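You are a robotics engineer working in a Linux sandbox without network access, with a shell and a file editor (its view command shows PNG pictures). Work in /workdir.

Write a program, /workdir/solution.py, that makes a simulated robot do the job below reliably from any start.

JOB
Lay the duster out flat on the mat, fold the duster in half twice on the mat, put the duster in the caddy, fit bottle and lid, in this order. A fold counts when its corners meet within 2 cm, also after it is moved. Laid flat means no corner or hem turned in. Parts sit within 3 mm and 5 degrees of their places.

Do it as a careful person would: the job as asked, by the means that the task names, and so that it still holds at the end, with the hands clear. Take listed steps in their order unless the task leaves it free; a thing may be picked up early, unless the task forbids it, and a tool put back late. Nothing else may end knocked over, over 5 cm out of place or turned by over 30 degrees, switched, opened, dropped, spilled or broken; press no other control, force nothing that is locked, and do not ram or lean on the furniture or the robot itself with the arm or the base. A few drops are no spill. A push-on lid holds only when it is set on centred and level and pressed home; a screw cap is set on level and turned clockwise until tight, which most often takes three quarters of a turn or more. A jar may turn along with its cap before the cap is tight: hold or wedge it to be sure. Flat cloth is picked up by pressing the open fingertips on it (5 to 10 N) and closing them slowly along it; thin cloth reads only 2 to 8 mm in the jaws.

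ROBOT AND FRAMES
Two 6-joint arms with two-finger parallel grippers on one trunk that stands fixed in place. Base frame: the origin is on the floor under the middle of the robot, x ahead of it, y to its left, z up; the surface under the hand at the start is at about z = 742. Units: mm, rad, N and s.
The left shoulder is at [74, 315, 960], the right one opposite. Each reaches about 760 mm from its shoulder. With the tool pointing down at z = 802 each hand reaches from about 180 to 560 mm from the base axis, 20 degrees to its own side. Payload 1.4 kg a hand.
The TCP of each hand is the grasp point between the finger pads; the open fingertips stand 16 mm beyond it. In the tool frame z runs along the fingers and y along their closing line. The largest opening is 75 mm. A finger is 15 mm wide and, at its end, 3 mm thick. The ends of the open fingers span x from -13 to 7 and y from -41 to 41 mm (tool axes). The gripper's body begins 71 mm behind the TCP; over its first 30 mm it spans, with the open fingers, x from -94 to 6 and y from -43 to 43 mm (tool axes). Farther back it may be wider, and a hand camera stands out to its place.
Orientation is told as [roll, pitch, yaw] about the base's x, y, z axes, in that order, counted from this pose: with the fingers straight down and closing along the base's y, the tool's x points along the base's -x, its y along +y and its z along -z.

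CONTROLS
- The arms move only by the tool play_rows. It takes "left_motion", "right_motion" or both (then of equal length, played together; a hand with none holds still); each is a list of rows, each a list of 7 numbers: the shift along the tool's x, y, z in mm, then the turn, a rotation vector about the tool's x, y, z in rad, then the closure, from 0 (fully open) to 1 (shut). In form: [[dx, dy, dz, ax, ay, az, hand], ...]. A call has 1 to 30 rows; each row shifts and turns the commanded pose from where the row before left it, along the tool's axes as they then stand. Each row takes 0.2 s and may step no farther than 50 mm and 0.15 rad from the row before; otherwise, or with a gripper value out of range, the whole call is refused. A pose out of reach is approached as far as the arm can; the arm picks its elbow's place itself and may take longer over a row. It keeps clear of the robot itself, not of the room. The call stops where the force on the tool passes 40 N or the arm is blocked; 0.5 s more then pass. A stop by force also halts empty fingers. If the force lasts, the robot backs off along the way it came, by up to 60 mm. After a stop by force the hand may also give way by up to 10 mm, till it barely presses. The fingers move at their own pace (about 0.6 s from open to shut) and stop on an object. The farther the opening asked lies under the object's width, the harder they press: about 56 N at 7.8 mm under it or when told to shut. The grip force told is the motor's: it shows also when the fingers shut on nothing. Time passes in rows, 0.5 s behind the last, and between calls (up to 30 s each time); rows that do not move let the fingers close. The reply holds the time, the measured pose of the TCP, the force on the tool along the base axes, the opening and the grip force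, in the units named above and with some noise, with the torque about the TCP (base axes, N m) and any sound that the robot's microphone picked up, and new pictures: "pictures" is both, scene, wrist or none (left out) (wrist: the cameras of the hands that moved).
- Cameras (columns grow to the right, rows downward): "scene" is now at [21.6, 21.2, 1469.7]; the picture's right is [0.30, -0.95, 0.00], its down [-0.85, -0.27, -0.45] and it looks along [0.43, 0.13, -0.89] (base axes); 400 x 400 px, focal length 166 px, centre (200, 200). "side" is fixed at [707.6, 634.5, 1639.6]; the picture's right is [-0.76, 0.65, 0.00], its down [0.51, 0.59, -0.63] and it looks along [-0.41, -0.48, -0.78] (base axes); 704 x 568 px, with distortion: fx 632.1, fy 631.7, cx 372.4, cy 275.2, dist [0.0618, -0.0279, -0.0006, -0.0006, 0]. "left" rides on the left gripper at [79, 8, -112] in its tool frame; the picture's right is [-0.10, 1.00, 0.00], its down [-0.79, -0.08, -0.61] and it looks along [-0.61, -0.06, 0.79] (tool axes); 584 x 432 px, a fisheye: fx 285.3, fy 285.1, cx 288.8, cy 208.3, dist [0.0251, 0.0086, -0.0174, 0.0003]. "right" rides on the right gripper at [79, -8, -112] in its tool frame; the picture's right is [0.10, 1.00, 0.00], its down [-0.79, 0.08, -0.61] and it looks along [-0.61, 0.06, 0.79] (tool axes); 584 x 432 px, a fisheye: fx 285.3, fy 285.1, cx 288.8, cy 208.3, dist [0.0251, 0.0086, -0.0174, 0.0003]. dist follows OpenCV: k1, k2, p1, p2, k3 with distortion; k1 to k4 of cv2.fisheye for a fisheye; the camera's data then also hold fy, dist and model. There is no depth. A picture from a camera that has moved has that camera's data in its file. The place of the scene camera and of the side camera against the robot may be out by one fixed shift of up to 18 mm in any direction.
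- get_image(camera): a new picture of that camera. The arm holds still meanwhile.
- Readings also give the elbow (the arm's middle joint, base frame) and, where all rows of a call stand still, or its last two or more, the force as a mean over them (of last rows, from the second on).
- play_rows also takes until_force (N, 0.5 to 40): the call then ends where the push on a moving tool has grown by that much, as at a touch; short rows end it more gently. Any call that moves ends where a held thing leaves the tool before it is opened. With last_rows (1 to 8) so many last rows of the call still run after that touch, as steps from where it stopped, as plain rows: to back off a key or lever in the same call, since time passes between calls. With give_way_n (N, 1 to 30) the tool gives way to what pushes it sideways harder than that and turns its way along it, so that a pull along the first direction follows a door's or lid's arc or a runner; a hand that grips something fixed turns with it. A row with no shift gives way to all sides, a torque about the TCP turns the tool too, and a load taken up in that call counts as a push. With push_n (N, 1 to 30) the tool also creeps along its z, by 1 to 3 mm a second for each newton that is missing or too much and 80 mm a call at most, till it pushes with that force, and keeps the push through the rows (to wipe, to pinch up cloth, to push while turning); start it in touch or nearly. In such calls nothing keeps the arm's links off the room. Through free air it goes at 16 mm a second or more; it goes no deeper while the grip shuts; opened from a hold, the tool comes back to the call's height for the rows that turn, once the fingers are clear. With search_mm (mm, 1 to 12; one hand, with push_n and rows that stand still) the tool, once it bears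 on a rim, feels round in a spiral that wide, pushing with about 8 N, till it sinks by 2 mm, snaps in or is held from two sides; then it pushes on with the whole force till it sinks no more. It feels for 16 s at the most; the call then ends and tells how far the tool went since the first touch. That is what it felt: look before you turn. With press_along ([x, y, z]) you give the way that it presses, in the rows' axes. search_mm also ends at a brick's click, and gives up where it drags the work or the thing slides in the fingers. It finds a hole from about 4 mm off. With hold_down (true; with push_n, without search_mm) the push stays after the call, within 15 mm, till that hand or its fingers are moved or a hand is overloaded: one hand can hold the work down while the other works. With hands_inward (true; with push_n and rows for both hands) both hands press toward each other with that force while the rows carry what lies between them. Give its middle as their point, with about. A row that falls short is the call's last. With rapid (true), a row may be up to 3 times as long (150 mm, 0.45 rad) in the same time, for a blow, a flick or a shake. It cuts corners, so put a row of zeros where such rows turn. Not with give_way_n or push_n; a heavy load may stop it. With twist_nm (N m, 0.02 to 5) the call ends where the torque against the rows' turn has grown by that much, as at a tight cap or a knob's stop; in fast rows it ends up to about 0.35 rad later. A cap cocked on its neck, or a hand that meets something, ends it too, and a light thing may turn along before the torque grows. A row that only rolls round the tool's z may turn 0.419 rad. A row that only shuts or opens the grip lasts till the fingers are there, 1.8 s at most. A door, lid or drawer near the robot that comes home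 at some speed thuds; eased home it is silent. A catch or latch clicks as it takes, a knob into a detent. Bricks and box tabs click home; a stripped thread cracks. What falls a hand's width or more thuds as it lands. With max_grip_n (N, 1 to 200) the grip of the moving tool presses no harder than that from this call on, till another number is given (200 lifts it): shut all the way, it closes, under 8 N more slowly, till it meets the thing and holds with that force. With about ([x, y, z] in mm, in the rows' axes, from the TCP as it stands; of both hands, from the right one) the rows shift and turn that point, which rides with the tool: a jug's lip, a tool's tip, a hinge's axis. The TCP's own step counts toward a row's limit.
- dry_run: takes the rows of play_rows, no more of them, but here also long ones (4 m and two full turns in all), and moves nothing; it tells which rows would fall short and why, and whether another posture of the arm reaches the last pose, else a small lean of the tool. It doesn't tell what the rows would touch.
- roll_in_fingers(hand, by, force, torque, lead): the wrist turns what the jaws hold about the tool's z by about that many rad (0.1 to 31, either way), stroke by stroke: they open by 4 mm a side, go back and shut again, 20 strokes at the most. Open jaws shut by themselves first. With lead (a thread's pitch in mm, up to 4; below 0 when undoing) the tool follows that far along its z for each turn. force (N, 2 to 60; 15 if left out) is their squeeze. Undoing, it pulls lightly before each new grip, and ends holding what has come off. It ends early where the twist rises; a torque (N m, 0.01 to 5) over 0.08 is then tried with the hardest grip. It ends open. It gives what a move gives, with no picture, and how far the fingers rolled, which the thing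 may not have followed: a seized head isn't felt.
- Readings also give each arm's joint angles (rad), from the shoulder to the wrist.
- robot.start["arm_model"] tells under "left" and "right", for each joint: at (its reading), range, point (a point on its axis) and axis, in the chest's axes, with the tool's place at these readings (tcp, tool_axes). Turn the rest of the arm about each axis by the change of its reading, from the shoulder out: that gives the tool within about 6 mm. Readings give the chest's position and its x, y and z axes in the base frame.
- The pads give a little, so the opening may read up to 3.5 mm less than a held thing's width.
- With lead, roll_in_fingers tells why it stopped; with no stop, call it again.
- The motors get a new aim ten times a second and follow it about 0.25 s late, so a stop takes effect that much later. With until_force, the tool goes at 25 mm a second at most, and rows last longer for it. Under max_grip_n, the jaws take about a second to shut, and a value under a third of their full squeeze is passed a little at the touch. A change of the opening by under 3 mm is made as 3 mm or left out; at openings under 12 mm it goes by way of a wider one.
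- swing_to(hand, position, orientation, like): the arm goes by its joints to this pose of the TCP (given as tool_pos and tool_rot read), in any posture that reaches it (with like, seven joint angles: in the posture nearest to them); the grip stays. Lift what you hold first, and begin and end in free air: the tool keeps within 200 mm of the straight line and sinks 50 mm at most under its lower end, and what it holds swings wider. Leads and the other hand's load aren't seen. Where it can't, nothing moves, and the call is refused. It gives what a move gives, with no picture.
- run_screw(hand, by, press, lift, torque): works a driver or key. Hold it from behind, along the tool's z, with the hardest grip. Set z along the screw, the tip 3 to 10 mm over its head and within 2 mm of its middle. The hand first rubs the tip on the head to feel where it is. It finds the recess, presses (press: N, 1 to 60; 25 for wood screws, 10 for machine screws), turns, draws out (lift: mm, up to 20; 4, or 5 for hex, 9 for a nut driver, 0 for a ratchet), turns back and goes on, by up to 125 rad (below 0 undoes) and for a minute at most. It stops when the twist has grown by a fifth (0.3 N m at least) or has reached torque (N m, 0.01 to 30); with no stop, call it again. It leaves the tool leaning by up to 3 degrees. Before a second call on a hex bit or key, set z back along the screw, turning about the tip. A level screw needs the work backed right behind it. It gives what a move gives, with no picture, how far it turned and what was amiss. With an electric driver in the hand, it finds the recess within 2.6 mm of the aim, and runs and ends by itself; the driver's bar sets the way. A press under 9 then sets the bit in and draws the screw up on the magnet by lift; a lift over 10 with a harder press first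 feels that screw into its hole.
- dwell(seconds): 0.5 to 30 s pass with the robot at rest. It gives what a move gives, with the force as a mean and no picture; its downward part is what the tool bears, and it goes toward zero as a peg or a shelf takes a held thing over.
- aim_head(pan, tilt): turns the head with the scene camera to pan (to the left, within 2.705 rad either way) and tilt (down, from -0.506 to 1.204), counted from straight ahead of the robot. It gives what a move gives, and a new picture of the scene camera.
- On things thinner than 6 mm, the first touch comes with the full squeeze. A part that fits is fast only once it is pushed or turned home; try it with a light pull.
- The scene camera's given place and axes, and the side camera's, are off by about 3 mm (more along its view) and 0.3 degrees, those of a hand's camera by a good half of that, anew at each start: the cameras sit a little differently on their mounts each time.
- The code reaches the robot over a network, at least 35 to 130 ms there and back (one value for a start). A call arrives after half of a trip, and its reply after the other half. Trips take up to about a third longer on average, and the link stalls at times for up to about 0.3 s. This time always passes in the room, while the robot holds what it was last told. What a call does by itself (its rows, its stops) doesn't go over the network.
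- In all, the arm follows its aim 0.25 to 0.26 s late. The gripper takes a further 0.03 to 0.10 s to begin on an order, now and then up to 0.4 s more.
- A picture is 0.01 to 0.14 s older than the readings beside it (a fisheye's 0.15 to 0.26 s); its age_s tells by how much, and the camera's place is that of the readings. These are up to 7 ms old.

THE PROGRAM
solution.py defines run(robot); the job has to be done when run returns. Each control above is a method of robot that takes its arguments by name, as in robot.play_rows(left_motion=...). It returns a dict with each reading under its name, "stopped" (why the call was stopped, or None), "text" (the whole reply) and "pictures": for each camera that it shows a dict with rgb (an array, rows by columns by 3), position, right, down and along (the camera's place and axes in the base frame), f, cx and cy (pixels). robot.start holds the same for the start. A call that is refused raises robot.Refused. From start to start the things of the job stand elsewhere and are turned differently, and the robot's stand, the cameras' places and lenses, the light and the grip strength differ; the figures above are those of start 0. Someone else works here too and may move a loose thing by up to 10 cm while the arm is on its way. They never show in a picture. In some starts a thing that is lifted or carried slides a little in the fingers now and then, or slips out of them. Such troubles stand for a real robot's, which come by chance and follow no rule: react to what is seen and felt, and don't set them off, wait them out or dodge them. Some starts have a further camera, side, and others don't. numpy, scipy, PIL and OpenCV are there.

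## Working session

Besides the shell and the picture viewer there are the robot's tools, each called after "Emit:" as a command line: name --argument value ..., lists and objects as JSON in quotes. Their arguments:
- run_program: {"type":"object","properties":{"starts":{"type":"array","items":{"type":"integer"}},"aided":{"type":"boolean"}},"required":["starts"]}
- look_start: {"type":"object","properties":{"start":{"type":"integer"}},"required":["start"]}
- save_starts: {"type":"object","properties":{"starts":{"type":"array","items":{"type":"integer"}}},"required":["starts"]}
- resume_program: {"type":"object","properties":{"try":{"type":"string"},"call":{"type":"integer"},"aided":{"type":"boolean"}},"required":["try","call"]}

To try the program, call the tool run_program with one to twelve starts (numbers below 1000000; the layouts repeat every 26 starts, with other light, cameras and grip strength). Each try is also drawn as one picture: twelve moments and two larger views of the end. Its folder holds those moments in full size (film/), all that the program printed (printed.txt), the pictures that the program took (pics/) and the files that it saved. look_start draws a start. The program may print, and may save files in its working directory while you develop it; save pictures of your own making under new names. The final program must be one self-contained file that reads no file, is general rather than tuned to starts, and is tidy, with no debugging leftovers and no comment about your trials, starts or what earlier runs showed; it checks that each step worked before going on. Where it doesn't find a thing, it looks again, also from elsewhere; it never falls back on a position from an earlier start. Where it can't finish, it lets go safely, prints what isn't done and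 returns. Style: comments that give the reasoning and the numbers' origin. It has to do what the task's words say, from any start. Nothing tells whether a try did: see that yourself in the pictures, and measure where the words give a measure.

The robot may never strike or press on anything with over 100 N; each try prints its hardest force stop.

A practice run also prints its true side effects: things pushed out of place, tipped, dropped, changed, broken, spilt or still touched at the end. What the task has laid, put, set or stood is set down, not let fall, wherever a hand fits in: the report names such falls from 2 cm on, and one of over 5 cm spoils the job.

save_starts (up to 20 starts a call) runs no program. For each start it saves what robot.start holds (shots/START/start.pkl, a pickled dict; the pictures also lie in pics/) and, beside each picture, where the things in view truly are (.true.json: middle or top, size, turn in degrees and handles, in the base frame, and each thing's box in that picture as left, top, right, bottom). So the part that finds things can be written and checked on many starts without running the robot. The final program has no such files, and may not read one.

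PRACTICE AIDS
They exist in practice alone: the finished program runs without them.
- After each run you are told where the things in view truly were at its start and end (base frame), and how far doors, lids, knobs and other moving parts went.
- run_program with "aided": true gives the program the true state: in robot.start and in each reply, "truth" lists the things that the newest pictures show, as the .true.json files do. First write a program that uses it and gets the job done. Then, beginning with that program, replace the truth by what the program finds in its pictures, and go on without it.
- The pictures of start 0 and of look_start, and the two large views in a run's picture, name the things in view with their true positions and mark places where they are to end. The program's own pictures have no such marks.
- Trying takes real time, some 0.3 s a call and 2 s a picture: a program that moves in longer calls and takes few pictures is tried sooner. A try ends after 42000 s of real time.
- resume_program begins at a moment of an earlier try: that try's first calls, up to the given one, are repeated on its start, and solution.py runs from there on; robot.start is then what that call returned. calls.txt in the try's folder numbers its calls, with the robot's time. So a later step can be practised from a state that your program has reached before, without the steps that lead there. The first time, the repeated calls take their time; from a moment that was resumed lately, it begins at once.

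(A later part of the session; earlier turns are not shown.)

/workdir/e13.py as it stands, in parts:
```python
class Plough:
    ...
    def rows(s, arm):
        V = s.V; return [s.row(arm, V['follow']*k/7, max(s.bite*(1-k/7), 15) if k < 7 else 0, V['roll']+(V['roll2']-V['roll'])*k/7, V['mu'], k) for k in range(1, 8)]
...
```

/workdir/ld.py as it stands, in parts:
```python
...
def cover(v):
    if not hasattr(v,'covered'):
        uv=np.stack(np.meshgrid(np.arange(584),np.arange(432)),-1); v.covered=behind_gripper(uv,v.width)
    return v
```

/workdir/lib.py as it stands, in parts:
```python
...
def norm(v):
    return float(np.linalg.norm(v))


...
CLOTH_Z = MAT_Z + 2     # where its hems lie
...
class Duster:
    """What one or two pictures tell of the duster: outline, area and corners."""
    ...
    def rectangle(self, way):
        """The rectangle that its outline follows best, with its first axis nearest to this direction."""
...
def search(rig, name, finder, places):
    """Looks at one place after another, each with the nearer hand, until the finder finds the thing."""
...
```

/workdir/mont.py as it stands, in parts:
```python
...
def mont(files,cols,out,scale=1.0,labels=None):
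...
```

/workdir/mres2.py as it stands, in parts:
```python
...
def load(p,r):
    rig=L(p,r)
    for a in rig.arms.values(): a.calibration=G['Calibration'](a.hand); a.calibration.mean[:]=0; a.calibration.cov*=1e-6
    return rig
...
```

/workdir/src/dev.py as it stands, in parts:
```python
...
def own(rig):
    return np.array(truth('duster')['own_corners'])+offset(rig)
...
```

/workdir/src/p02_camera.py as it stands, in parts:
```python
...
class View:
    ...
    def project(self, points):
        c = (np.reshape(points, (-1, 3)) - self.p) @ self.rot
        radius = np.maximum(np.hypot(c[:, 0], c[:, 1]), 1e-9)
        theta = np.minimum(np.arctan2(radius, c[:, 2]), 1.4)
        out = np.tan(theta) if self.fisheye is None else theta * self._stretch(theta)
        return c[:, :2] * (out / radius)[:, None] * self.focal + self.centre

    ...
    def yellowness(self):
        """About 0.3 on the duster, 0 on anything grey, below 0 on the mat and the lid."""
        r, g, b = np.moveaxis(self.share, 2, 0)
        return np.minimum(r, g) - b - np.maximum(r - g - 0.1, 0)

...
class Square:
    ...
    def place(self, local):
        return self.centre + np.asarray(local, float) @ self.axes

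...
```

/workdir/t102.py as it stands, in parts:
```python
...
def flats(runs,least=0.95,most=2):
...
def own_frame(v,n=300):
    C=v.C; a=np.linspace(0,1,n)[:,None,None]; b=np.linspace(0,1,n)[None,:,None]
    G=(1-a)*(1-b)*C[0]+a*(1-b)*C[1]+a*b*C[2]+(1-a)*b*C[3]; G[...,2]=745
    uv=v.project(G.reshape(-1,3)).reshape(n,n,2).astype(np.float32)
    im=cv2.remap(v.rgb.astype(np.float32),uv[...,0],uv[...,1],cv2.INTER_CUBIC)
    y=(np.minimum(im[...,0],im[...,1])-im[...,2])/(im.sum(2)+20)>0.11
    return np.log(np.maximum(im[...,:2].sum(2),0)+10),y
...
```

View /workdir/v/a.png

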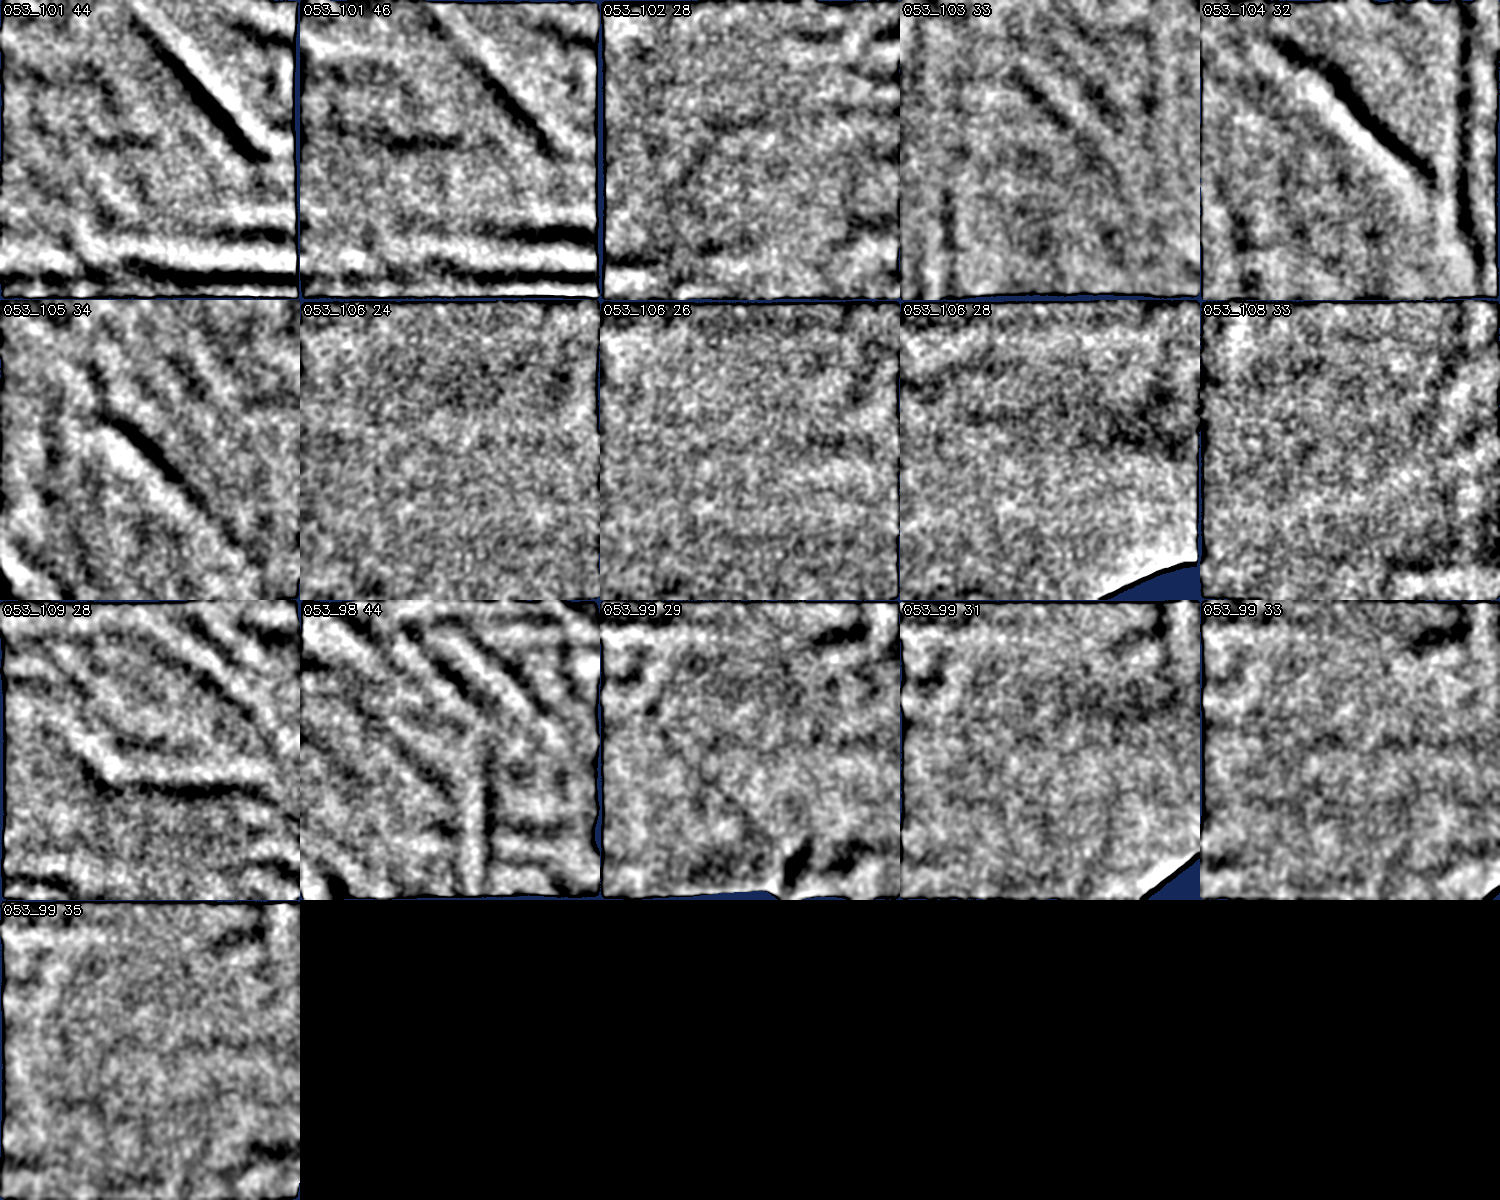

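```bash
cd /workdir && cat > t103.py <<'EOF'
import sys,pickle,os
from t102 import *
def stat(L,y,sig=3,along=14):
    ok=ndimage.binary_erosion(y,iterations=8,border_value=0)
    w=cv2.GaussianBlur(y.astype(np.float32),(0,0),20); L=(L-cv2.GaussianBlur(L*y,(0,0),20)/(w+1e-6))*ndimage.binary_erosion(y,iterations=5,border_value=0)
    L=np.clip(L,-0.06,0.06)
    g=np.arange(-40,41.);X,Y=np.meshgrid(g,g,indexing='ij');out=[]
    for s in (1,-1):
        a=(X+s*Y)/2**.5; c=(X-s*Y)/2**.5
        k=np.exp(-a**2/2/along**2-c**2/2/sig**2)*c/sig; k/=np.abs(k).sum()
        out.append((cv2.filter2D(L.astype(np.float32),-1,k)[ok]**2).mean()*1e6)
    return out
if __name__=='__main__':
    if not os.path.exists('/tmp/own.pkl'):
        D=[(vs[0].name,vs[0].spread,[tuple(x.astype(t) for x,t in zip(own_frame(v),(np.float16,bool))) for v in vs],np.array(vs[0].C)) for vs in flats(['050','051','052','053'],0.85)]
        pickle.dump(D,open('/tmp/own.pkl','wb'))
    D=pickle.load(open('/tmp/own.pkl','rb')); last=''
    for n,sp,fr,C in D:
        e=np.mean([stat(L.astype(np.float32),y) for L,y in fr],0)
        if n.split()[0]!=last: last=n.split()[0]; print('\n'+last,end=' ')
        print('%.2f:%.0f/%.0f'%(sp,*e),end='  ')
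EOF
python3 t103.py
```

```text
050_74 0.90:81/65  0.93:67/45  0.98:22/42  0.98:24/37  1.00:17/32  
050_75 0.92:29/45  0.95:27/40  0.97:18/30  0.98:19/30  0.98:17/31  0.99:16/27  0.89:29/33  0.96:27/37  0.98:17/32  0.97:24/35  0.97:27/36  0.98:16/30  0.99:17/29  
050_76 0.85:111/75  0.95:24/58  0.96:20/44  0.94:25/59  0.95:28/58  0.98:20/41  0.97:20/48  
050_77 0.91:48/33  0.93:56/33  0.97:123/21  0.97:55/23  0.97:31/20  0.99:28/18  1.00:61/17  0.96:62/21  0.99:34/20  1.00:32/18  0.99:49/18  1.00:46/17  
050_78 0.89:33/28  0.95:28/22  0.96:30/25  0.96:30/23  0.99:23/18  0.85:90/28  0.98:44/22  0.97:65/21  0.99:51/21  0.98:78/20  0.99:35/22  0.98:61/20  
050_79 0.86:38/31  0.89:18/22  0.98:19/28  0.98:19/28  1.00:18/25  0.92:28/79  0.95:23/67  0.97:25/63  0.98:22/47  0.97:18/53  
050_80 0.85:31/74  0.89:23/47  0.95:19/31  0.96:18/26  0.98:17/22  0.93:87/21  0.96:74/19  0.99:52/17  0.98:55/16  0.99:68/17  0.99:54/17  
050_81 0.96:132/20  0.98:68/20  0.98:140/18  0.98:179/17  0.91:41/48  0.94:52/47  
050_82 0.85:118/23  0.95:77/23  0.98:88/17  0.98:96/15  0.99:74/17  0.99:98/14  0.86:162/31  0.93:193/22  
050_83 0.87:40/80  0.94:21/43  0.96:24/49  0.98:23/34  0.91:24/45  0.92:21/48  0.95:23/40  0.96:26/40  0.97:24/39  0.87:29/45  0.95:27/44  0.98:26/40  0.99:19/33  
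050_84 0.87:137/29  0.95:110/27  0.99:67/18  0.88:24/64  0.90:65/65  
050_85 0.90:51/37  0.95:30/26  0.97:13/23  0.96:36/24  0.96:41/25  0.86:27/30  0.93:33/34  0.96:12/18  0.99:15/20  1.00:10/15  
052_86 0.88:57/39  0.91:94/20  0.92:73/20  0.94:129/19  0.98:105/16  1.00:64/17  
052_87 0.95:26/40  0.94:58/48  0.99:21/37  0.98:26/43  
052_88 0.91:16/32  0.98:17/27  0.97:18/25  0.97:14/21  0.97:13/19  0.92:25/21  0.94:17/19  0.94:18/20  0.96:17/22  0.97:16/22  0.96:18/23  0.92:22/34  0.95:17/26  0.91:18/31  0.93:18/27  
052_89 0.85:42/34  0.87:154/32  0.91:63/27  0.95:65/19  0.98:53/17  0.99:41/17  
052_90 0.85:35/51  0.91:22/36  0.95:18/34  0.98:16/30  0.99:18/32  
052_91 0.86:22/37  0.86:16/27  0.85:41/32  0.88:18/30  0.96:21/20  0.99:18/21  1.00:17/20  
052_92 0.91:21/29  0.97:19/33  0.99:18/27  0.98:20/27  1.00:20/23  0.99:33/25  
052_93 0.93:96/23  0.96:150/17  0.98:82/17  
052_94 0.88:95/26  0.91:174/25  0.95:171/21  0.97:146/18  0.99:79/17  
052_95 0.91:30/30  0.95:24/28  0.99:18/23  1.00:16/20  
052_96 0.96:21/44  0.98:20/36  0.99:22/30  0.99:17/24  0.94:71/25  0.94:90/24  0.94:163/24  0.97:107/21  0.98:124/20  
052_97 0.90:88/26  0.97:43/18  0.99:63/16  0.85:67/65  0.93:44/63  0.96:29/52  0.97:22/42  0.96:30/39  
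053_100 0.89:107/26  0.90:121/25  0.90:69/23  0.91:58/24  0.89:79/26  
053_101 0.88:96/18  0.93:98/20  0.92:116/19  0.97:130/19  0.97:108/18  0.89:77/20  0.97:86/21  0.94:106/19  0.95:91/21  0.99:94/17  1.00:53/18  
053_102 0.90:32/38  0.98:36/40  1.00:20/29  0.86:76/28  0.88:156/17  
053_103 0.90:80/24  0.98:36/16  0.98:44/20  0.98:58/17  0.99:34/17  
053_104 0.86:70/25  0.87:69/30  0.94:53/25  0.94:42/19  0.96:101/18  0.96:64/17  0.99:75/17  
053_105 0.86:74/37  0.90:116/27  0.94:102/24  0.98:47/20  0.99:70/19  
053_106 0.96:21/24  0.97:19/23  0.97:17/21  0.97:22/21  0.99:17/20  0.99:16/21  0.99:18/23  0.88:23/26  0.93:23/28  0.98:19/23  0.98:19/21  
053_107 0.88:107/23  0.92:154/20  0.97:85/17  0.96:120/17  0.98:77/17  
053_108 0.88:45/43  0.91:26/35  0.92:28/40  0.96:38/44  1.00:18/27  
053_109 0.91:82/24  0.94:74/25  0.98:70/19  0.99:67/20  
053_98 0.90:126/27  0.95:179/19  0.96:100/22  0.97:178/18  0.98:161/18  0.99:91/18  
053_99 0.85:27/77  0.85:39/62  0.86:34/57  0.96:20/33  0.99:23/36  1.00:17/25  0.99:16/24  0.99:15/24  0.86:17/29  0.94:21/29  0.97:23/29  0.98:17/26  0.85:47/67  0.94:29/43  
```

```bash
cd /workdir && cat > t104.py <<'EOF'
from t103 import *
D=pickle.load(open('/tmp/own.pkl','rb')); seen={}; rows=[]
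for n,sp,fr,C in D:
    e=np.mean([stat(L.astype(np.float32),y) for L,y in fr],0); d=C[2]-C[0]; par=int(d[0]*d[1]>0)
    k=(n.split()[0],par)
    if sp>0.93 and k not in seen:
        seen[k]=1; L,y=fr[0]; L=L.astype(np.float32)
        w=cv2.GaussianBlur(y.astype(np.float32),(0,0),30); bg=cv2.GaussianBlur(L*y,(0,0),30)/(w+1e-6)
        g=np.clip(128+(cv2.GaussianBlur(L,(0,0),1.5)-bg)*1500,0,255).astype(np.uint8); g=cv2.cvtColor(g,cv2.COLOR_GRAY2BGR); g[~y]=(90,40,20)
        rows.append((par,cv2.resize(g,(200,200),interpolation=cv2.INTER_AREA),'%s p%d %.0f/%.0f'%(n.split()[0][4:],par,*e)))
rows.sort(key=lambda r:r[0]); print(len(rows),[r[2] for r in rows]); mont([r[1] for r in rows],8,'v/a.png',1.0,[r[2] for r in rows])
EOF
python3 t104.py
```

```text
39 ['77 p0 123/21', '78 p0 28/22', '80 p0 74/19', '81 p0 132/20', '82 p0 77/23', '84 p0 110/27', '86 p0 129/19', '89 p0 65/19', '93 p0 150/17', '94 p0 171/21', '96 p0 71/25', '97 p0 43/18', '101 p0 130/19', '103 p0 36/16', '104 p0 53/25', '105 p0 102/24', '107 p0 85/17', '109 p0 74/25', '98 p0 179/19', '74 p1 22/42', '75 p1 27/40', '76 p1 24/58', '79 p1 19/28', '80 p1 19/31', '81 p1 52/47', '83 p1 21/43', '85 p1 30/26', '87 p1 26/40', '88 p1 17/27', '90 p1 18/34', '91 p1 21/20', '92 p1 19/33', '95 p1 24/28', '96 p1 21/44', '97 p1 29/52', '102 p1 36/40', '106 p1 21/24', '108 p1 38/44', '99 p1 20/33']
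```

View /workdir/v/a.png

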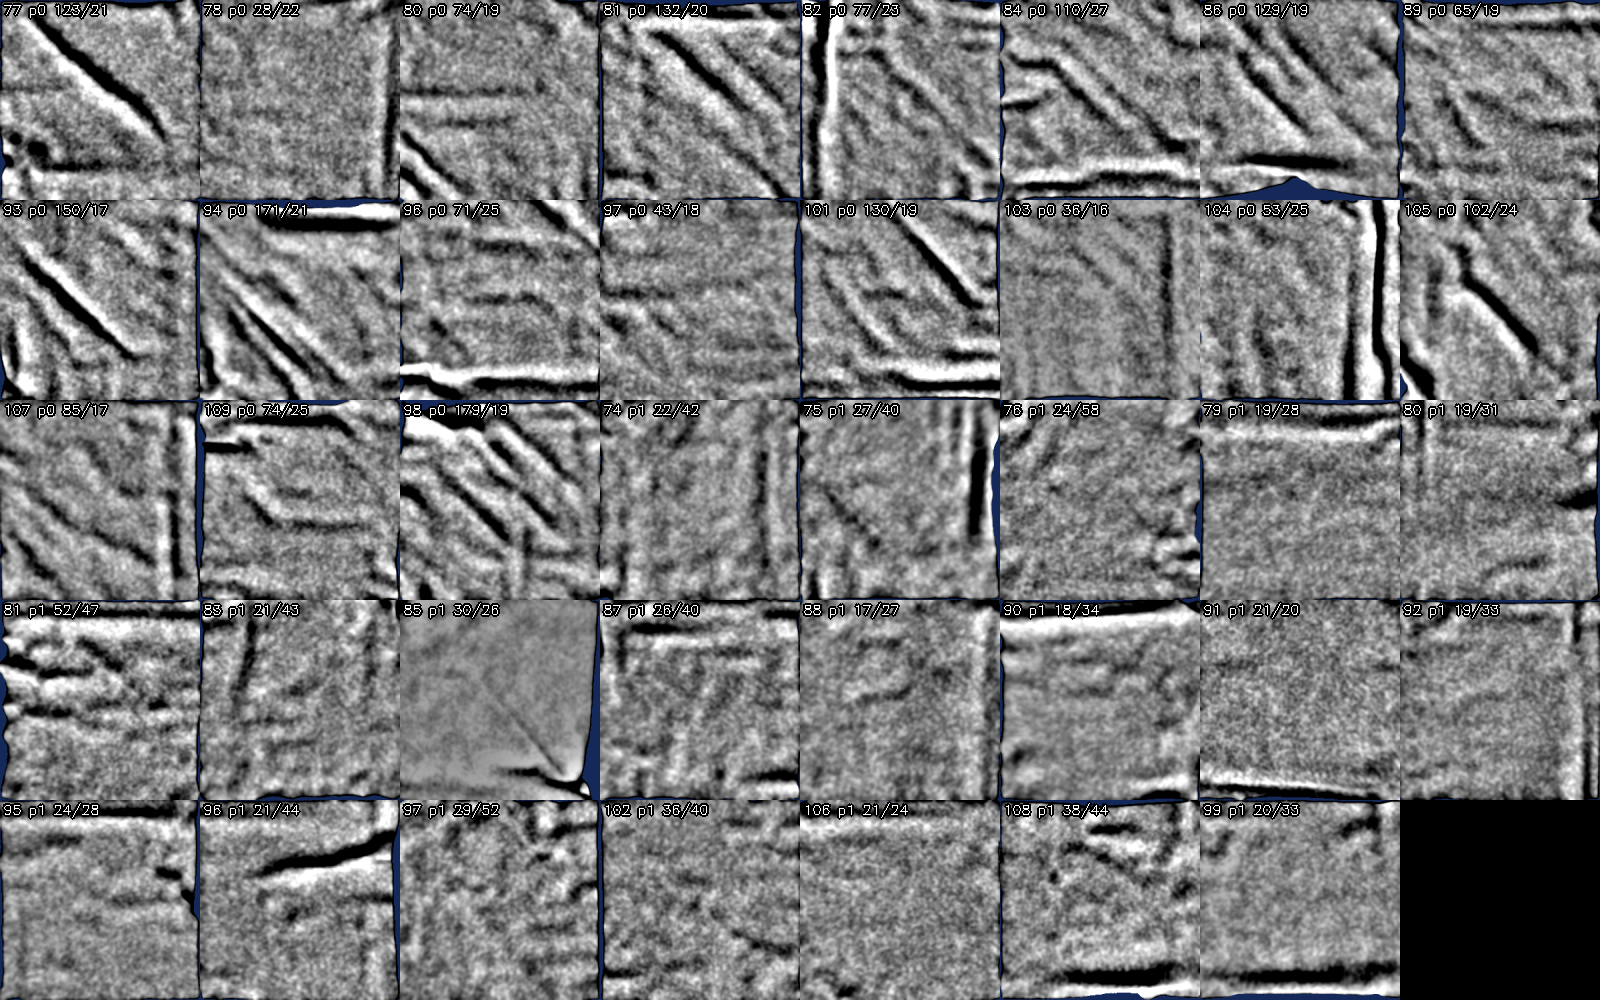

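```bash
cd /workdir && cat > f11.py <<'EOF'
import sys,glob,re,numpy as np,ast
up=np.array([-0.4,-0.555,0.73]); R=[]
for run in sys.argv[1:]:
  for d in sorted(glob.glob(f'runs/{run}_start*')):
    rows={};C=None;FR=None;g1=None
    for l in open(d+'/dev.txt'):
        m=re.search(r'\] view .*(\[\[.*\]\])',l)
        if m: C=np.array(ast.literal_eval(m[1]))
        if 'SKEW' in l: FR=int(np.argmax(C[:,0]-C[:,1])); FL=int(np.argmax(C[:,0]+C[:,1])); rows={}
        m=re.search(r'AT (\w+) moving (\[.*?\]) (\[\[.*?\]\]) static (\[\[.*?\]\])',l)
        if m and FR is not None:
            ids=ast.literal_eval(m[2]); rows[m[1]]=(np.array(ast.literal_eval(m[3])),np.array(ast.literal_eval(m[4])))
            if m[1]=='after' and 'shut' in rows and FR in ids:
                i=ids.index(FR); g=lambda k:rows[k][0][i]-rows[k][0][1-i]; a,s=rows['after']; P=np.r_[a,s]; s0=rows['before'][1]
                D=np.linalg.norm(P[:,None]-P,axis=2).max(); D2=np.linalg.norm(P[:,None,:2]-P[:,:2],axis=2).max()
                R.append((FR%2,'%s_%-3s before %3d,%3d,%2d near %2.0f | shut %3.0f | final %3d,%3d,%3d | inner %3d,%3d outer %3d,%3d,%2d | max %2.0f xy %2.0f'%(run,d.split('start')[1],-g('before')[0],*g('before')[1:],np.linalg.norm(s0[0]-s0[1]),g('shut')@up,*g('after'),*(a[i]-s.mean(0))[:2],*(a[1-i]-s.mean(0))[:2],a[1-i][2],D,D2))); rows={}
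for r in sorted(R): print(*r)
EOF
python3 f11.py 051 052 053
cat > g2.py <<'EOF'
import sys,glob,re
for run in sys.argv[1:]:
  for d in sorted(glob.glob(f'runs/{run}_start*')):
    prev=None;tw=None;sec=False
    for l in open(d+'/dev.txt'):
        m=re.search(r'lay way (\S+).*twist (\S+) width (\d+)',l)
        if m: tw=(int(m[1]),float(m[2]),int(m[3]))
        if '] second' in l: sec=True
        if 'ROUND' in l:
            sp=float(re.search(r'true (\S+)',l)[1])
            if tw and prev>0.7 and not sec: print('%s tw %.1f way %d: %.2f->%.2f'%('SIDE' if abs(tw[1])>0.9 else 'same',tw[1],tw[0],prev,sp))
            prev=sp;tw=None;sec=False
EOF
python3 g2.py 047 050 052 053 | sort | awk '{printf "%s | ", $0} END {print ""}'
```

```text
0 052_86  before  11,  0, 1 near 41 | shut  14 | final  19,  4,  5 | inner   4, -8 outer -15,-12,16 | max 40 xy 39
0 052_89  before   5, 10, 9 near 16 | shut   4 | final  12,  5, -4 | inner  10,  7 outer  -2,  2, 6 | max 20 xy 20
0 052_93  before   4,  1, 0 near 16 | shut  19 | final  25,  0, -3 | inner  10,  8 outer -15,  8,12 | max 25 xy 25
0 052_96  before  -4, -2, 0 near  2 | shut   7 | final  12, 11, -2 | inner  12,  9 outer   0, -2,13 | max 19 xy 16
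0 052_97  before   0,  0, 4 near  4 | shut   7 | final  12, 11, -1 | inner   0,  8 outer -11, -3,10 | max 16 xy 16
0 053_101 before   1,  3, 4 near  6 | shut  10 | final  14,  5,  6 | inner   5,  3 outer  -9, -1, 5 | max 16 xy 15
0 053_103 before   3,  6, 4 near 20 | shut   6 | final  12,  7, -6 | inner   8,  0 outer  -3, -6,19 | max 21 xy 15
0 053_104 before   1, -2, 6 near  3 | shut   9 | final  14,  1,-12 | inner  -1, -1 outer -15, -2,16 | max 22 xy 16
0 053_105 before  14,-12,10 near 13 | shut  18 | final  25, -6, -5 | inner  10,  5 outer -14, 11, 6 | max 26 xy 26
0 053_107 before   0,  3,12 near  4 | shut  11 | final  17, 15, -8 | inner  12, 11 outer  -5, -3, 9 | max 24 xy 23
0 053_109 before  -1, -2, 1 near  4 | shut  11 | final  15,  5,  3 | inner   1,  3 outer -14, -1, 6 | max 16 xy 16
1 052_90  before  -3, -3, 1 near 23 | shut  -3 | final   4,  4, -1 | inner   5, -6 outer   1,-10, 6 | max 23 xy 23
1 052_91  before -10,-26,12 near 10 | shut  10 | final  12,  5,  6 | inner   2, -8 outer -10,-13,11 | max 22 xy 19
1 052_92  before  -4,  0, 2 near  7 | shut  -1 | final   3,  4, -2 | inner   1,  3 outer  -1,  0, 7 | max  7 xy  6
1 052_95  before  -1,  1, 7 near 31 | shut  -0 | final  12,  6,-10 | inner  10, -7 outer  -2,-13,11 | max 26 xy 24
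1 052_96  before  -4, -3, 0 near 10 | shut  -1 | final   3,  0, -3 | inner   4,  2 outer   1,  2, 9 | max  9 xy  7
1 053_106 before  -6, -2, 0 near  6 | shut  -1 | final   4,  6,  0 | inner  -3,  1 outer  -7, -4,11 | max 15 xy 11
1 053_108 before  -3, -6, 2 near  2 | shut  -0 | final   6,  3, -2 | inner  -3,  0 outer  -9, -3, 6 | max 11 xy  9
SIDE tw -1.1 way 1: 0.73->0.87 | SIDE tw 1.0 way -1: 0.73->0.83 | SIDE tw 1.6 way 1: 0.73->0.75 | same tw -0.0 way -1: 0.84->0.79 | same tw -0.0 way -1: 0.96->0.95 | same tw -0.0 way -1: 0.97->0.92 | same tw -0.0 way -1: 0.99->0.92 | same tw -0.0 way 1: 0.79->0.91 | same tw -0.0 way 1: 0.86->0.88 | same tw -0.0 way 1: 0.89->0.92 | same tw -0.0 way 1: 0.97->0.87 | same tw -0.0 way 1: 0.98->0.92 | same tw -0.1 way -1: 0.85->0.77 | same tw -0.1 way -1: 0.88->0.94 | same tw -0.1 way -1: 0.90->0.80 | same tw -0.1 way -1: 0.93->0.81 | same tw -0.1 way -1: 0.97->0.88 | same tw -0.1 way -1: 0.97->0.92 | same tw -0.1 way -1: 0.98->0.88 | same tw -0.1 way -1: 0.99->0.88 | same tw -0.1 way -1: 1.00->0.90 | same tw -0.1 way 1: 0.75->0.88 | same tw -0.1 way 1: 0.98->0.88 | same tw -0.2 way -1: 0.79->0.91 | same tw -0.2 way -1: 0.96->0.90 | same tw -0.2 way 1: 0.72->0.91 | same tw -0.2 way 1: 0.72->0.91 | same tw -0.2 way 1: 0.90->0.82 | same tw -0.2 way 1: 0.92->0.97 | same tw 0.0 way -1: 0.89->0.88 | same tw 0.0 way -1: 0.89->0.96 | same tw 0.0 way -1: 0.99->0.89 | same tw 0.0 way 1: 0.79->0.79 | same tw 0.0 way 1: 0.84->0.89 | same tw 0.0 way 1: 0.91->0.84 | same tw 0.0 way 1: 0.97->0.81 | same tw 0.1 way -1: 0.75->0.89 | same tw 0.1 way -1: 0.91->0.80 | same tw 0.1 way -1: 0.97->0.80 | same tw 0.1 way -1: 1.00->0.90 | same tw 0.1 way -1: 1.00->0.97 | same tw 0.1 way 1: 0.72->0.80 | same tw 0.1 way 1: 0.99->0.81 | 
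```

```bash
cd /workdir && cat > t105.py <<'EOF'
import sys,pickle,os
from t102 import *
def box_frame(v,box,n=148):
    g=np.arange(-n,n+1.,2); P=box.place(np.stack(np.meshgrid(g,g,indexing='ij'),-1).reshape(-1,2))
    uv=v.project(np.c_[P,np.full(len(P),CLOTH_Z)]).reshape(len(g),len(g),2).astype(np.float32)
    m=lambda im:cv2.remap(im.astype(np.float32),uv,None,cv2.INTER_LINEAR)
    return np.log(m(v.smooth[...,:2].sum(2))+10), m(v.yellowness())>0.11, m(v.smooth.max(2))
if __name__=='__main__':
    D=[]
    for vs in flats(['047','050','051','052','053'],0.88):
        C=vs[0].C; d=C[2]-C[0]
        try: du=Duster([cover(v) for v in vs],vs[0].mat.centre)
        except Failed: continue
        box=du.rectangle(np.array([1.,0]))
        D.append((vs[0].name,vs[0].spread,int(d[0]*d[1]>0),box.yaw,[box_frame(v,box) for v in vs]))
    pickle.dump(D,open('/tmp/box.pkl','wb')); print(len(D))
EOF
time python3 t105.py; sed -n 1,75p src/p02_camera.py
```

```text
341


# ----------------------------------------------------------------------------
# Cameras and colours
# ----------------------------------------------------------------------------

class View:
    """One picture with its lens and its place."""

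    def __init__(self, picture):
        self.rgb = np.asarray(picture["rgb"])
        self.p = np.array(picture["position"], float)
        axes = np.array([picture["right"], picture["down"], picture["along"]], float)
        self.rot = Rotation.from_matrix(axes.T).as_matrix()
        self.focal = np.array([picture["f"], picture.get("fy", picture["f"])], float)
        self.centre = np.array([picture["cx"], picture["cy"]], float) - 0.5   # pixel middles are whole numbers here
        self.fisheye = np.array(picture["dist"][:4]) if picture.get("model") == "fisheye" else None
        self.smooth = cv2.GaussianBlur(self.rgb.astype(np.float32), (0, 0), 0.7)
        # Shares of red, green and blue don't depend on the light; the 20 calms the noise in the dark.
        self.share = self.smooth / (self.smooth.sum(2, keepdims=True) + 20)

    def _stretch(self, theta):
        return 1 + sum(k * theta ** (2 * i + 2) for i, k in enumerate(self.fisheye))

    def rays(self, uv):
        """Unit rays of pixels, in the camera's axes."""
        m = (np.reshape(uv, (-1, 2)) - self.centre) / self.focal
        radius = np.maximum(np.hypot(*m.T), 1e-9)
        theta = np.arctan(radius)
        if self.fisheye is not None:
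            for _ in range(8):
                theta = radius / self._stretch(theta)
        return np.c_[m * (np.sin(theta) / radius)[:, None], np.cos(theta)]

    def project(self, points):
        c = (np.reshape(points, (-1, 3)) - self.p) @ self.rot
        radius = np.maximum(np.hypot(c[:, 0], c[:, 1]), 1e-9)
        theta = np.minimum(np.arctan2(radius, c[:, 2]), 1.4)
        out = np.tan(theta) if self.fisheye is None else theta * self._stretch(theta)
        return c[:, :2] * (out / radius)[:, None] * self.focal + self.centre

    def on_plane(self, uv, z):
        d = self.rays(uv) @ self.rot.T
        return self.p + d * ((z - self.p[2]) / np.minimum(d[:, 2], -0.02))[:, None]

    def inside(self, uv, border=3):
        """In the frame and, for a fisheye, in its image circle (radius about 305 px)."""
        rows, cols = self.rgb.shape[:2]
        ok = np.all((uv >= border) & (uv <= np.array([cols, rows]) - 1 - border), axis=-1)
        return ok & (np.linalg.norm(uv - self.centre, axis=-1) < 300 - border)

    # The mat has about 0.3 more blue than red in its shares, the bluish-grey table under 0.08.
    def blue(self):
        r, g, b = np.moveaxis(self.share, 2, 0)
        return (b - r > 0.16) & (b - g > 0.07)

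    def yellowness(self):
        """About 0.3 on the duster, 0 on anything grey, below 0 on the mat and the lid."""
        r, g, b = np.moveaxis(self.share, 2, 0)
        return np.minimum(r, g) - b - np.maximum(r - g - 0.1, 0)

    def yellow(self):
        return self.yellowness() > 0.11

    def cyan(self):
        """0 to 1. Of its excess of blue over red, the mat has about 0.44 in green too, the bottle 0.16 more."""
        r, g, b = np.moveaxis(self.share, 2, 0)
        hue, blue = (g - r) / np.maximum(b - r, 0.01), self.blue()
        mat = np.median(hue[blue]) if blue.sum() > 5000 else 0.44
        return ramp(hue - mat, 0.03, 0.13) * ramp(b - r, 0.09, 0.2) * (hue < 0.85)

    def ridges(self):
        """Thin bright lines stand out here, by about 0.17 for the caddy's rim."""
        shade = np.log(self.rgb.sum(2, dtype=np.float32) + 30)
        return cv2.GaussianBlur(shade, (0, 0), 0.8) - cv2.GaussianBlur(shade, (0, 0), 2.5)
real	2m16.041s
user	3m9.355s
sys	0m14.731s
```

```bash
cd /workdir && cat > t106.py <<'EOF'
import pickle,numpy as np,cv2
from scipy import ndimage
from scipy.stats import rankdata
D=[d for d in pickle.load(open('/tmp/box.pkl','rb')) if abs(d[3])<0.5]
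def kern(s,sig,along,order):
    g=np.arange(-32,33.);X,Y=np.meshgrid(g,g,indexing='ij'); a=(X+s*Y)/2**.5*2; c=(X-s*Y)/2**.5*2
    k=np.exp(-a**2/2/along**2-c**2/2/sig**2)*(c/sig if order==1 else (c/sig)**2-1); return (k/np.abs(k).sum()).astype(np.float32)
def resp(L,y,sig,along,order,clip):
    ok=ndimage.binary_erosion(y,iterations=5).astype(np.float32)
    H=(L-cv2.GaussianBlur(L*ok,(0,0),6)/(cv2.GaussianBlur(ok,(0,0),6)+1e-6))*ok
    H=np.clip(H,-clip,clip)
    return [np.sqrt((cv2.filter2D(H,-1,kern(s,sig,along,order),borderType=cv2.BORDER_CONSTANT)**2).mean())*1e3 for s in (-1,1)]
def auc(x,p): r=rankdata(x); n0=(p==0).sum(); return (r[p==0].sum()-n0*(n0+1)/2)/n0/(p==1).sum()
if __name__=='__main__':
  p=np.array([d[2] for d in D]); sp=np.array([d[1] for d in D]); print(len(D),(p==0).sum())
  for sig,along,order,clip in [(3,14,1,.06),(3,25,1,.06),(3,25,1,.025),(5,25,1,.06),(5,25,1,.025),(4,14,2,.06),(4,25,2,.06),(4,25,2,.025),(6,25,2,.04),(3,25,2,.04)]:
    E=np.array([np.mean([resp(L,y,sig,along,order,clip) for L,y,_ in d[4]],0) for d in D])
    print(sig,along,order,clip,*['%s: %.3f %.3f %.3f'%(n,auc(E[m,0],p[m]),auc(E[m,0]-E[m,1],p[m]),auc(E[m,0]/E[m,1],p[m])) for n,m in (('<.93',sp<.93),('.93-.97',(sp>=.93)&(sp<.975)),('>.97',sp>=.975))],sep='  ')
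EOF
python3 t106.py
```

```text
341 171
3  14  1  0.06  <.93: 0.974 0.986 0.983  .93-.97: 0.940 0.963 0.964  >.97: 0.930 0.946 0.947
3  25  1  0.06  <.93: 0.973 0.985 0.983  .93-.97: 0.942 0.961 0.963  >.97: 0.944 0.953 0.953
3  25  1  0.025  <.93: 0.971 0.983 0.983  .93-.97: 0.937 0.958 0.960  >.97: 0.937 0.943 0.942
5  25  1  0.06  <.93: 0.973 0.980 0.980  .93-.97: 0.945 0.961 0.962  >.97: 0.941 0.952 0.950
5  25  1  0.025  <.93: 0.969 0.981 0.982  .93-.97: 0.942 0.962 0.965  >.97: 0.937 0.944 0.942
4  14  2  0.06  <.93: 0.978 0.989 0.988  .93-.97: 0.939 0.961 0.964  >.97: 0.934 0.943 0.943
4  25  2  0.06  <.93: 0.977 0.986 0.986  .93-.97: 0.940 0.959 0.961  >.97: 0.941 0.952 0.951
4  25  2  0.025  <.93: 0.968 0.985 0.986  .93-.97: 0.929 0.954 0.956  >.97: 0.938 0.941 0.939
6  25  2  0.04  <.93: 0.972 0.985 0.985  .93-.97: 0.942 0.961 0.964  >.97: 0.942 0.949 0.950
3  25  2  0.04  <.93: 0.971 0.986 0.985  .93-.97: 0.938 0.958 0.959  >.97: 0.949 0.964 0.966
```

```bash
cd /workdir; ls; wc -l src/*.py; cat build.sh; cat e24.py
```

```text
av.py
build.sh
caldata.pkl
cz.py
e1.py
e10.py
e11.py
e12.py
e13.py
e14.py
e15.py
e17.py
e17b.py
e18.py
e18x.py
e19.py
e19all.py
e19r.py
e2.py
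e20.py
e21.py
e22.py
e23.py
e24.py
e3.py
e4.py
e5.py
e6.py
e7.py
e8.py
e9.py
ed.py
f1.py
f10.py
f11.py
f2.py
f3.py
f4.py
f5.py
f6.py
f7.py
f8.py
f9.py
fk.py
g1.py
g2.py
hs.py
hv.py
hw.py
hx.py
kin.py
ld.py
lg.sh
lib.py
lr.sh
mock.py
mont.py
mot0.py
mres.py
mres2.py
old
pics
pp.py
pv.py
q
rc.py
rr.py
runs
rv.py
shots
show_truth.py
sm.py
solution.py
src
start0
t1.py
t10.py
t100.py
t101.py
t102.py
t103.py
t104.py
t105.py
t106.py
t11.py
t12.py
t13.py
t14.py
t15.py
t16.py
t17.py
t18.py
t19.py
t2.py
t20.py
t21.py
t22.py
t23.py
t24.py
t25.py
t26.py
t27.py
t28.py
t29.py
t3.py
t30.py
t31.py
t32.py
t33.py
t34.py
t35.py
t36.py
t37.py
t38.py
t39.py
t4.py
t40.py
t41.py
t42.py
t43.py
t44.py
t45.py
t46.py
t47.py
t48.py
t49.py
t5.py
t50.py
t51.py
t52.py
t53.py
t54.py
t55.py
t56.py
t57.py
t58.py
t59.py
t6.py
t60.py
t61.py
t7.py
t70.py
t71.py
t72.py
t73.py
t8.py
t80.py
t81.py
t9.py
t90.py
t91.py
t92.py
t93.py
t94.py
t95.py
t96.py
t97.py
t98.py
t99.py
tr.py
v
vis.py
vw.py
vw2.py
x1.py
x2.py
x3.py
   119 src/dev.py
   279 src/p01_geometry.py
   187 src/p02_camera.py
   472 src/p03_arm.py
   125 src/p04_looking.py
   205 src/p05_parts_sight.py
   180 src/p06_cloth_sight.py
   304 src/p07_pinching.py
   372 src/p08_opening.py
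   492 src/p09_folding.py
   417 src/p10_parts_work.py
    38 src/p11_main.py
  3190 total
#!/bin/bash
cd /workdir
cat src/p[0-9]*.py | grep -v '#DEV$' > lib.py
if [ "$1" = dev ]; then cat src/p[0-9]*.py src/dev.py $2 > solution.py; else cp lib.py solution.py; fi
python3 -c "import ast;ast.parse(open('solution.py').read());ast.parse(open('lib.py').read())"
_run, _in, _fold0 = run, lies_in_caddy, folded
def close_looks(rig, hand, corner, out, label, n=1):
    for wish, distance in ((-UP, 200), (unit(at(-out, -0.5)), 170))[:n]:
        pts = np.array([corner + at(d, 0) for d in ((0, 0), (30, 0), (-30, 0), (0, 30), (0, -30))]) - at(15 * out, 0)
        try: look_at(rig, [hand], pts, distance, wish=wish); say('CLOSE', label, len(DEV['views']) - 1)
        except Knocked: raise
        except Failed as f: say('no close look', f)
def lies_in_caddy(rig, way):
    look_into_caddy(rig); dev_pk(rig, 'free', [], way)
    close_looks(rig, 'right', own(rig).mean(0), unit(rig.caddy.axes[1] - rig.caddy.axes[0]), 'caddy')
    view, duster = look_into_caddy(rig)
    smooth_in_caddy(rig, duster)
    view, duster = look_into_caddy(rig)
    dev_pk(rig, 'after', [], way)
    say('VERDICT seen', _fold0(duster, way, 2) is not None, 'true', gaps(rig).max(), DEV['V'])
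    close_looks(rig, 'right', own(rig).mean(0), unit(rig.caddy.axes[1] - rig.caddy.axes[0]), 'caddy')
    if DEV['t'] > 470: raise TimeUp()
    return False
def folded(duster, way, folds):
    rig = DEV['rig']; box = _fold0(duster, way, folds); rough = duster.rectangle(way)
    if rig.mat.outside(duster.centre) > 0 or folds == 1: return box
    if gaps(rig).max() < 60: close_looks(rig, 'left', at(rough.place(rough.half * (-1, 1)), 748), unit(rough.axes[1] - rough.axes[0]), 'packet', 2)
    if box is None and gaps(rig).max() < 30: say('ACCEPTED by truth'); return rough
    if gaps(rig).max() > 45: say('REJECTED by truth', box is not None); return None
    return box
def run(robot):
    DEV['limit'] = 680; DEV['V'] = dict(stack=STACK)
    try: _run(Spy(robot))
    except TimeUp: say('TIME UP')
```

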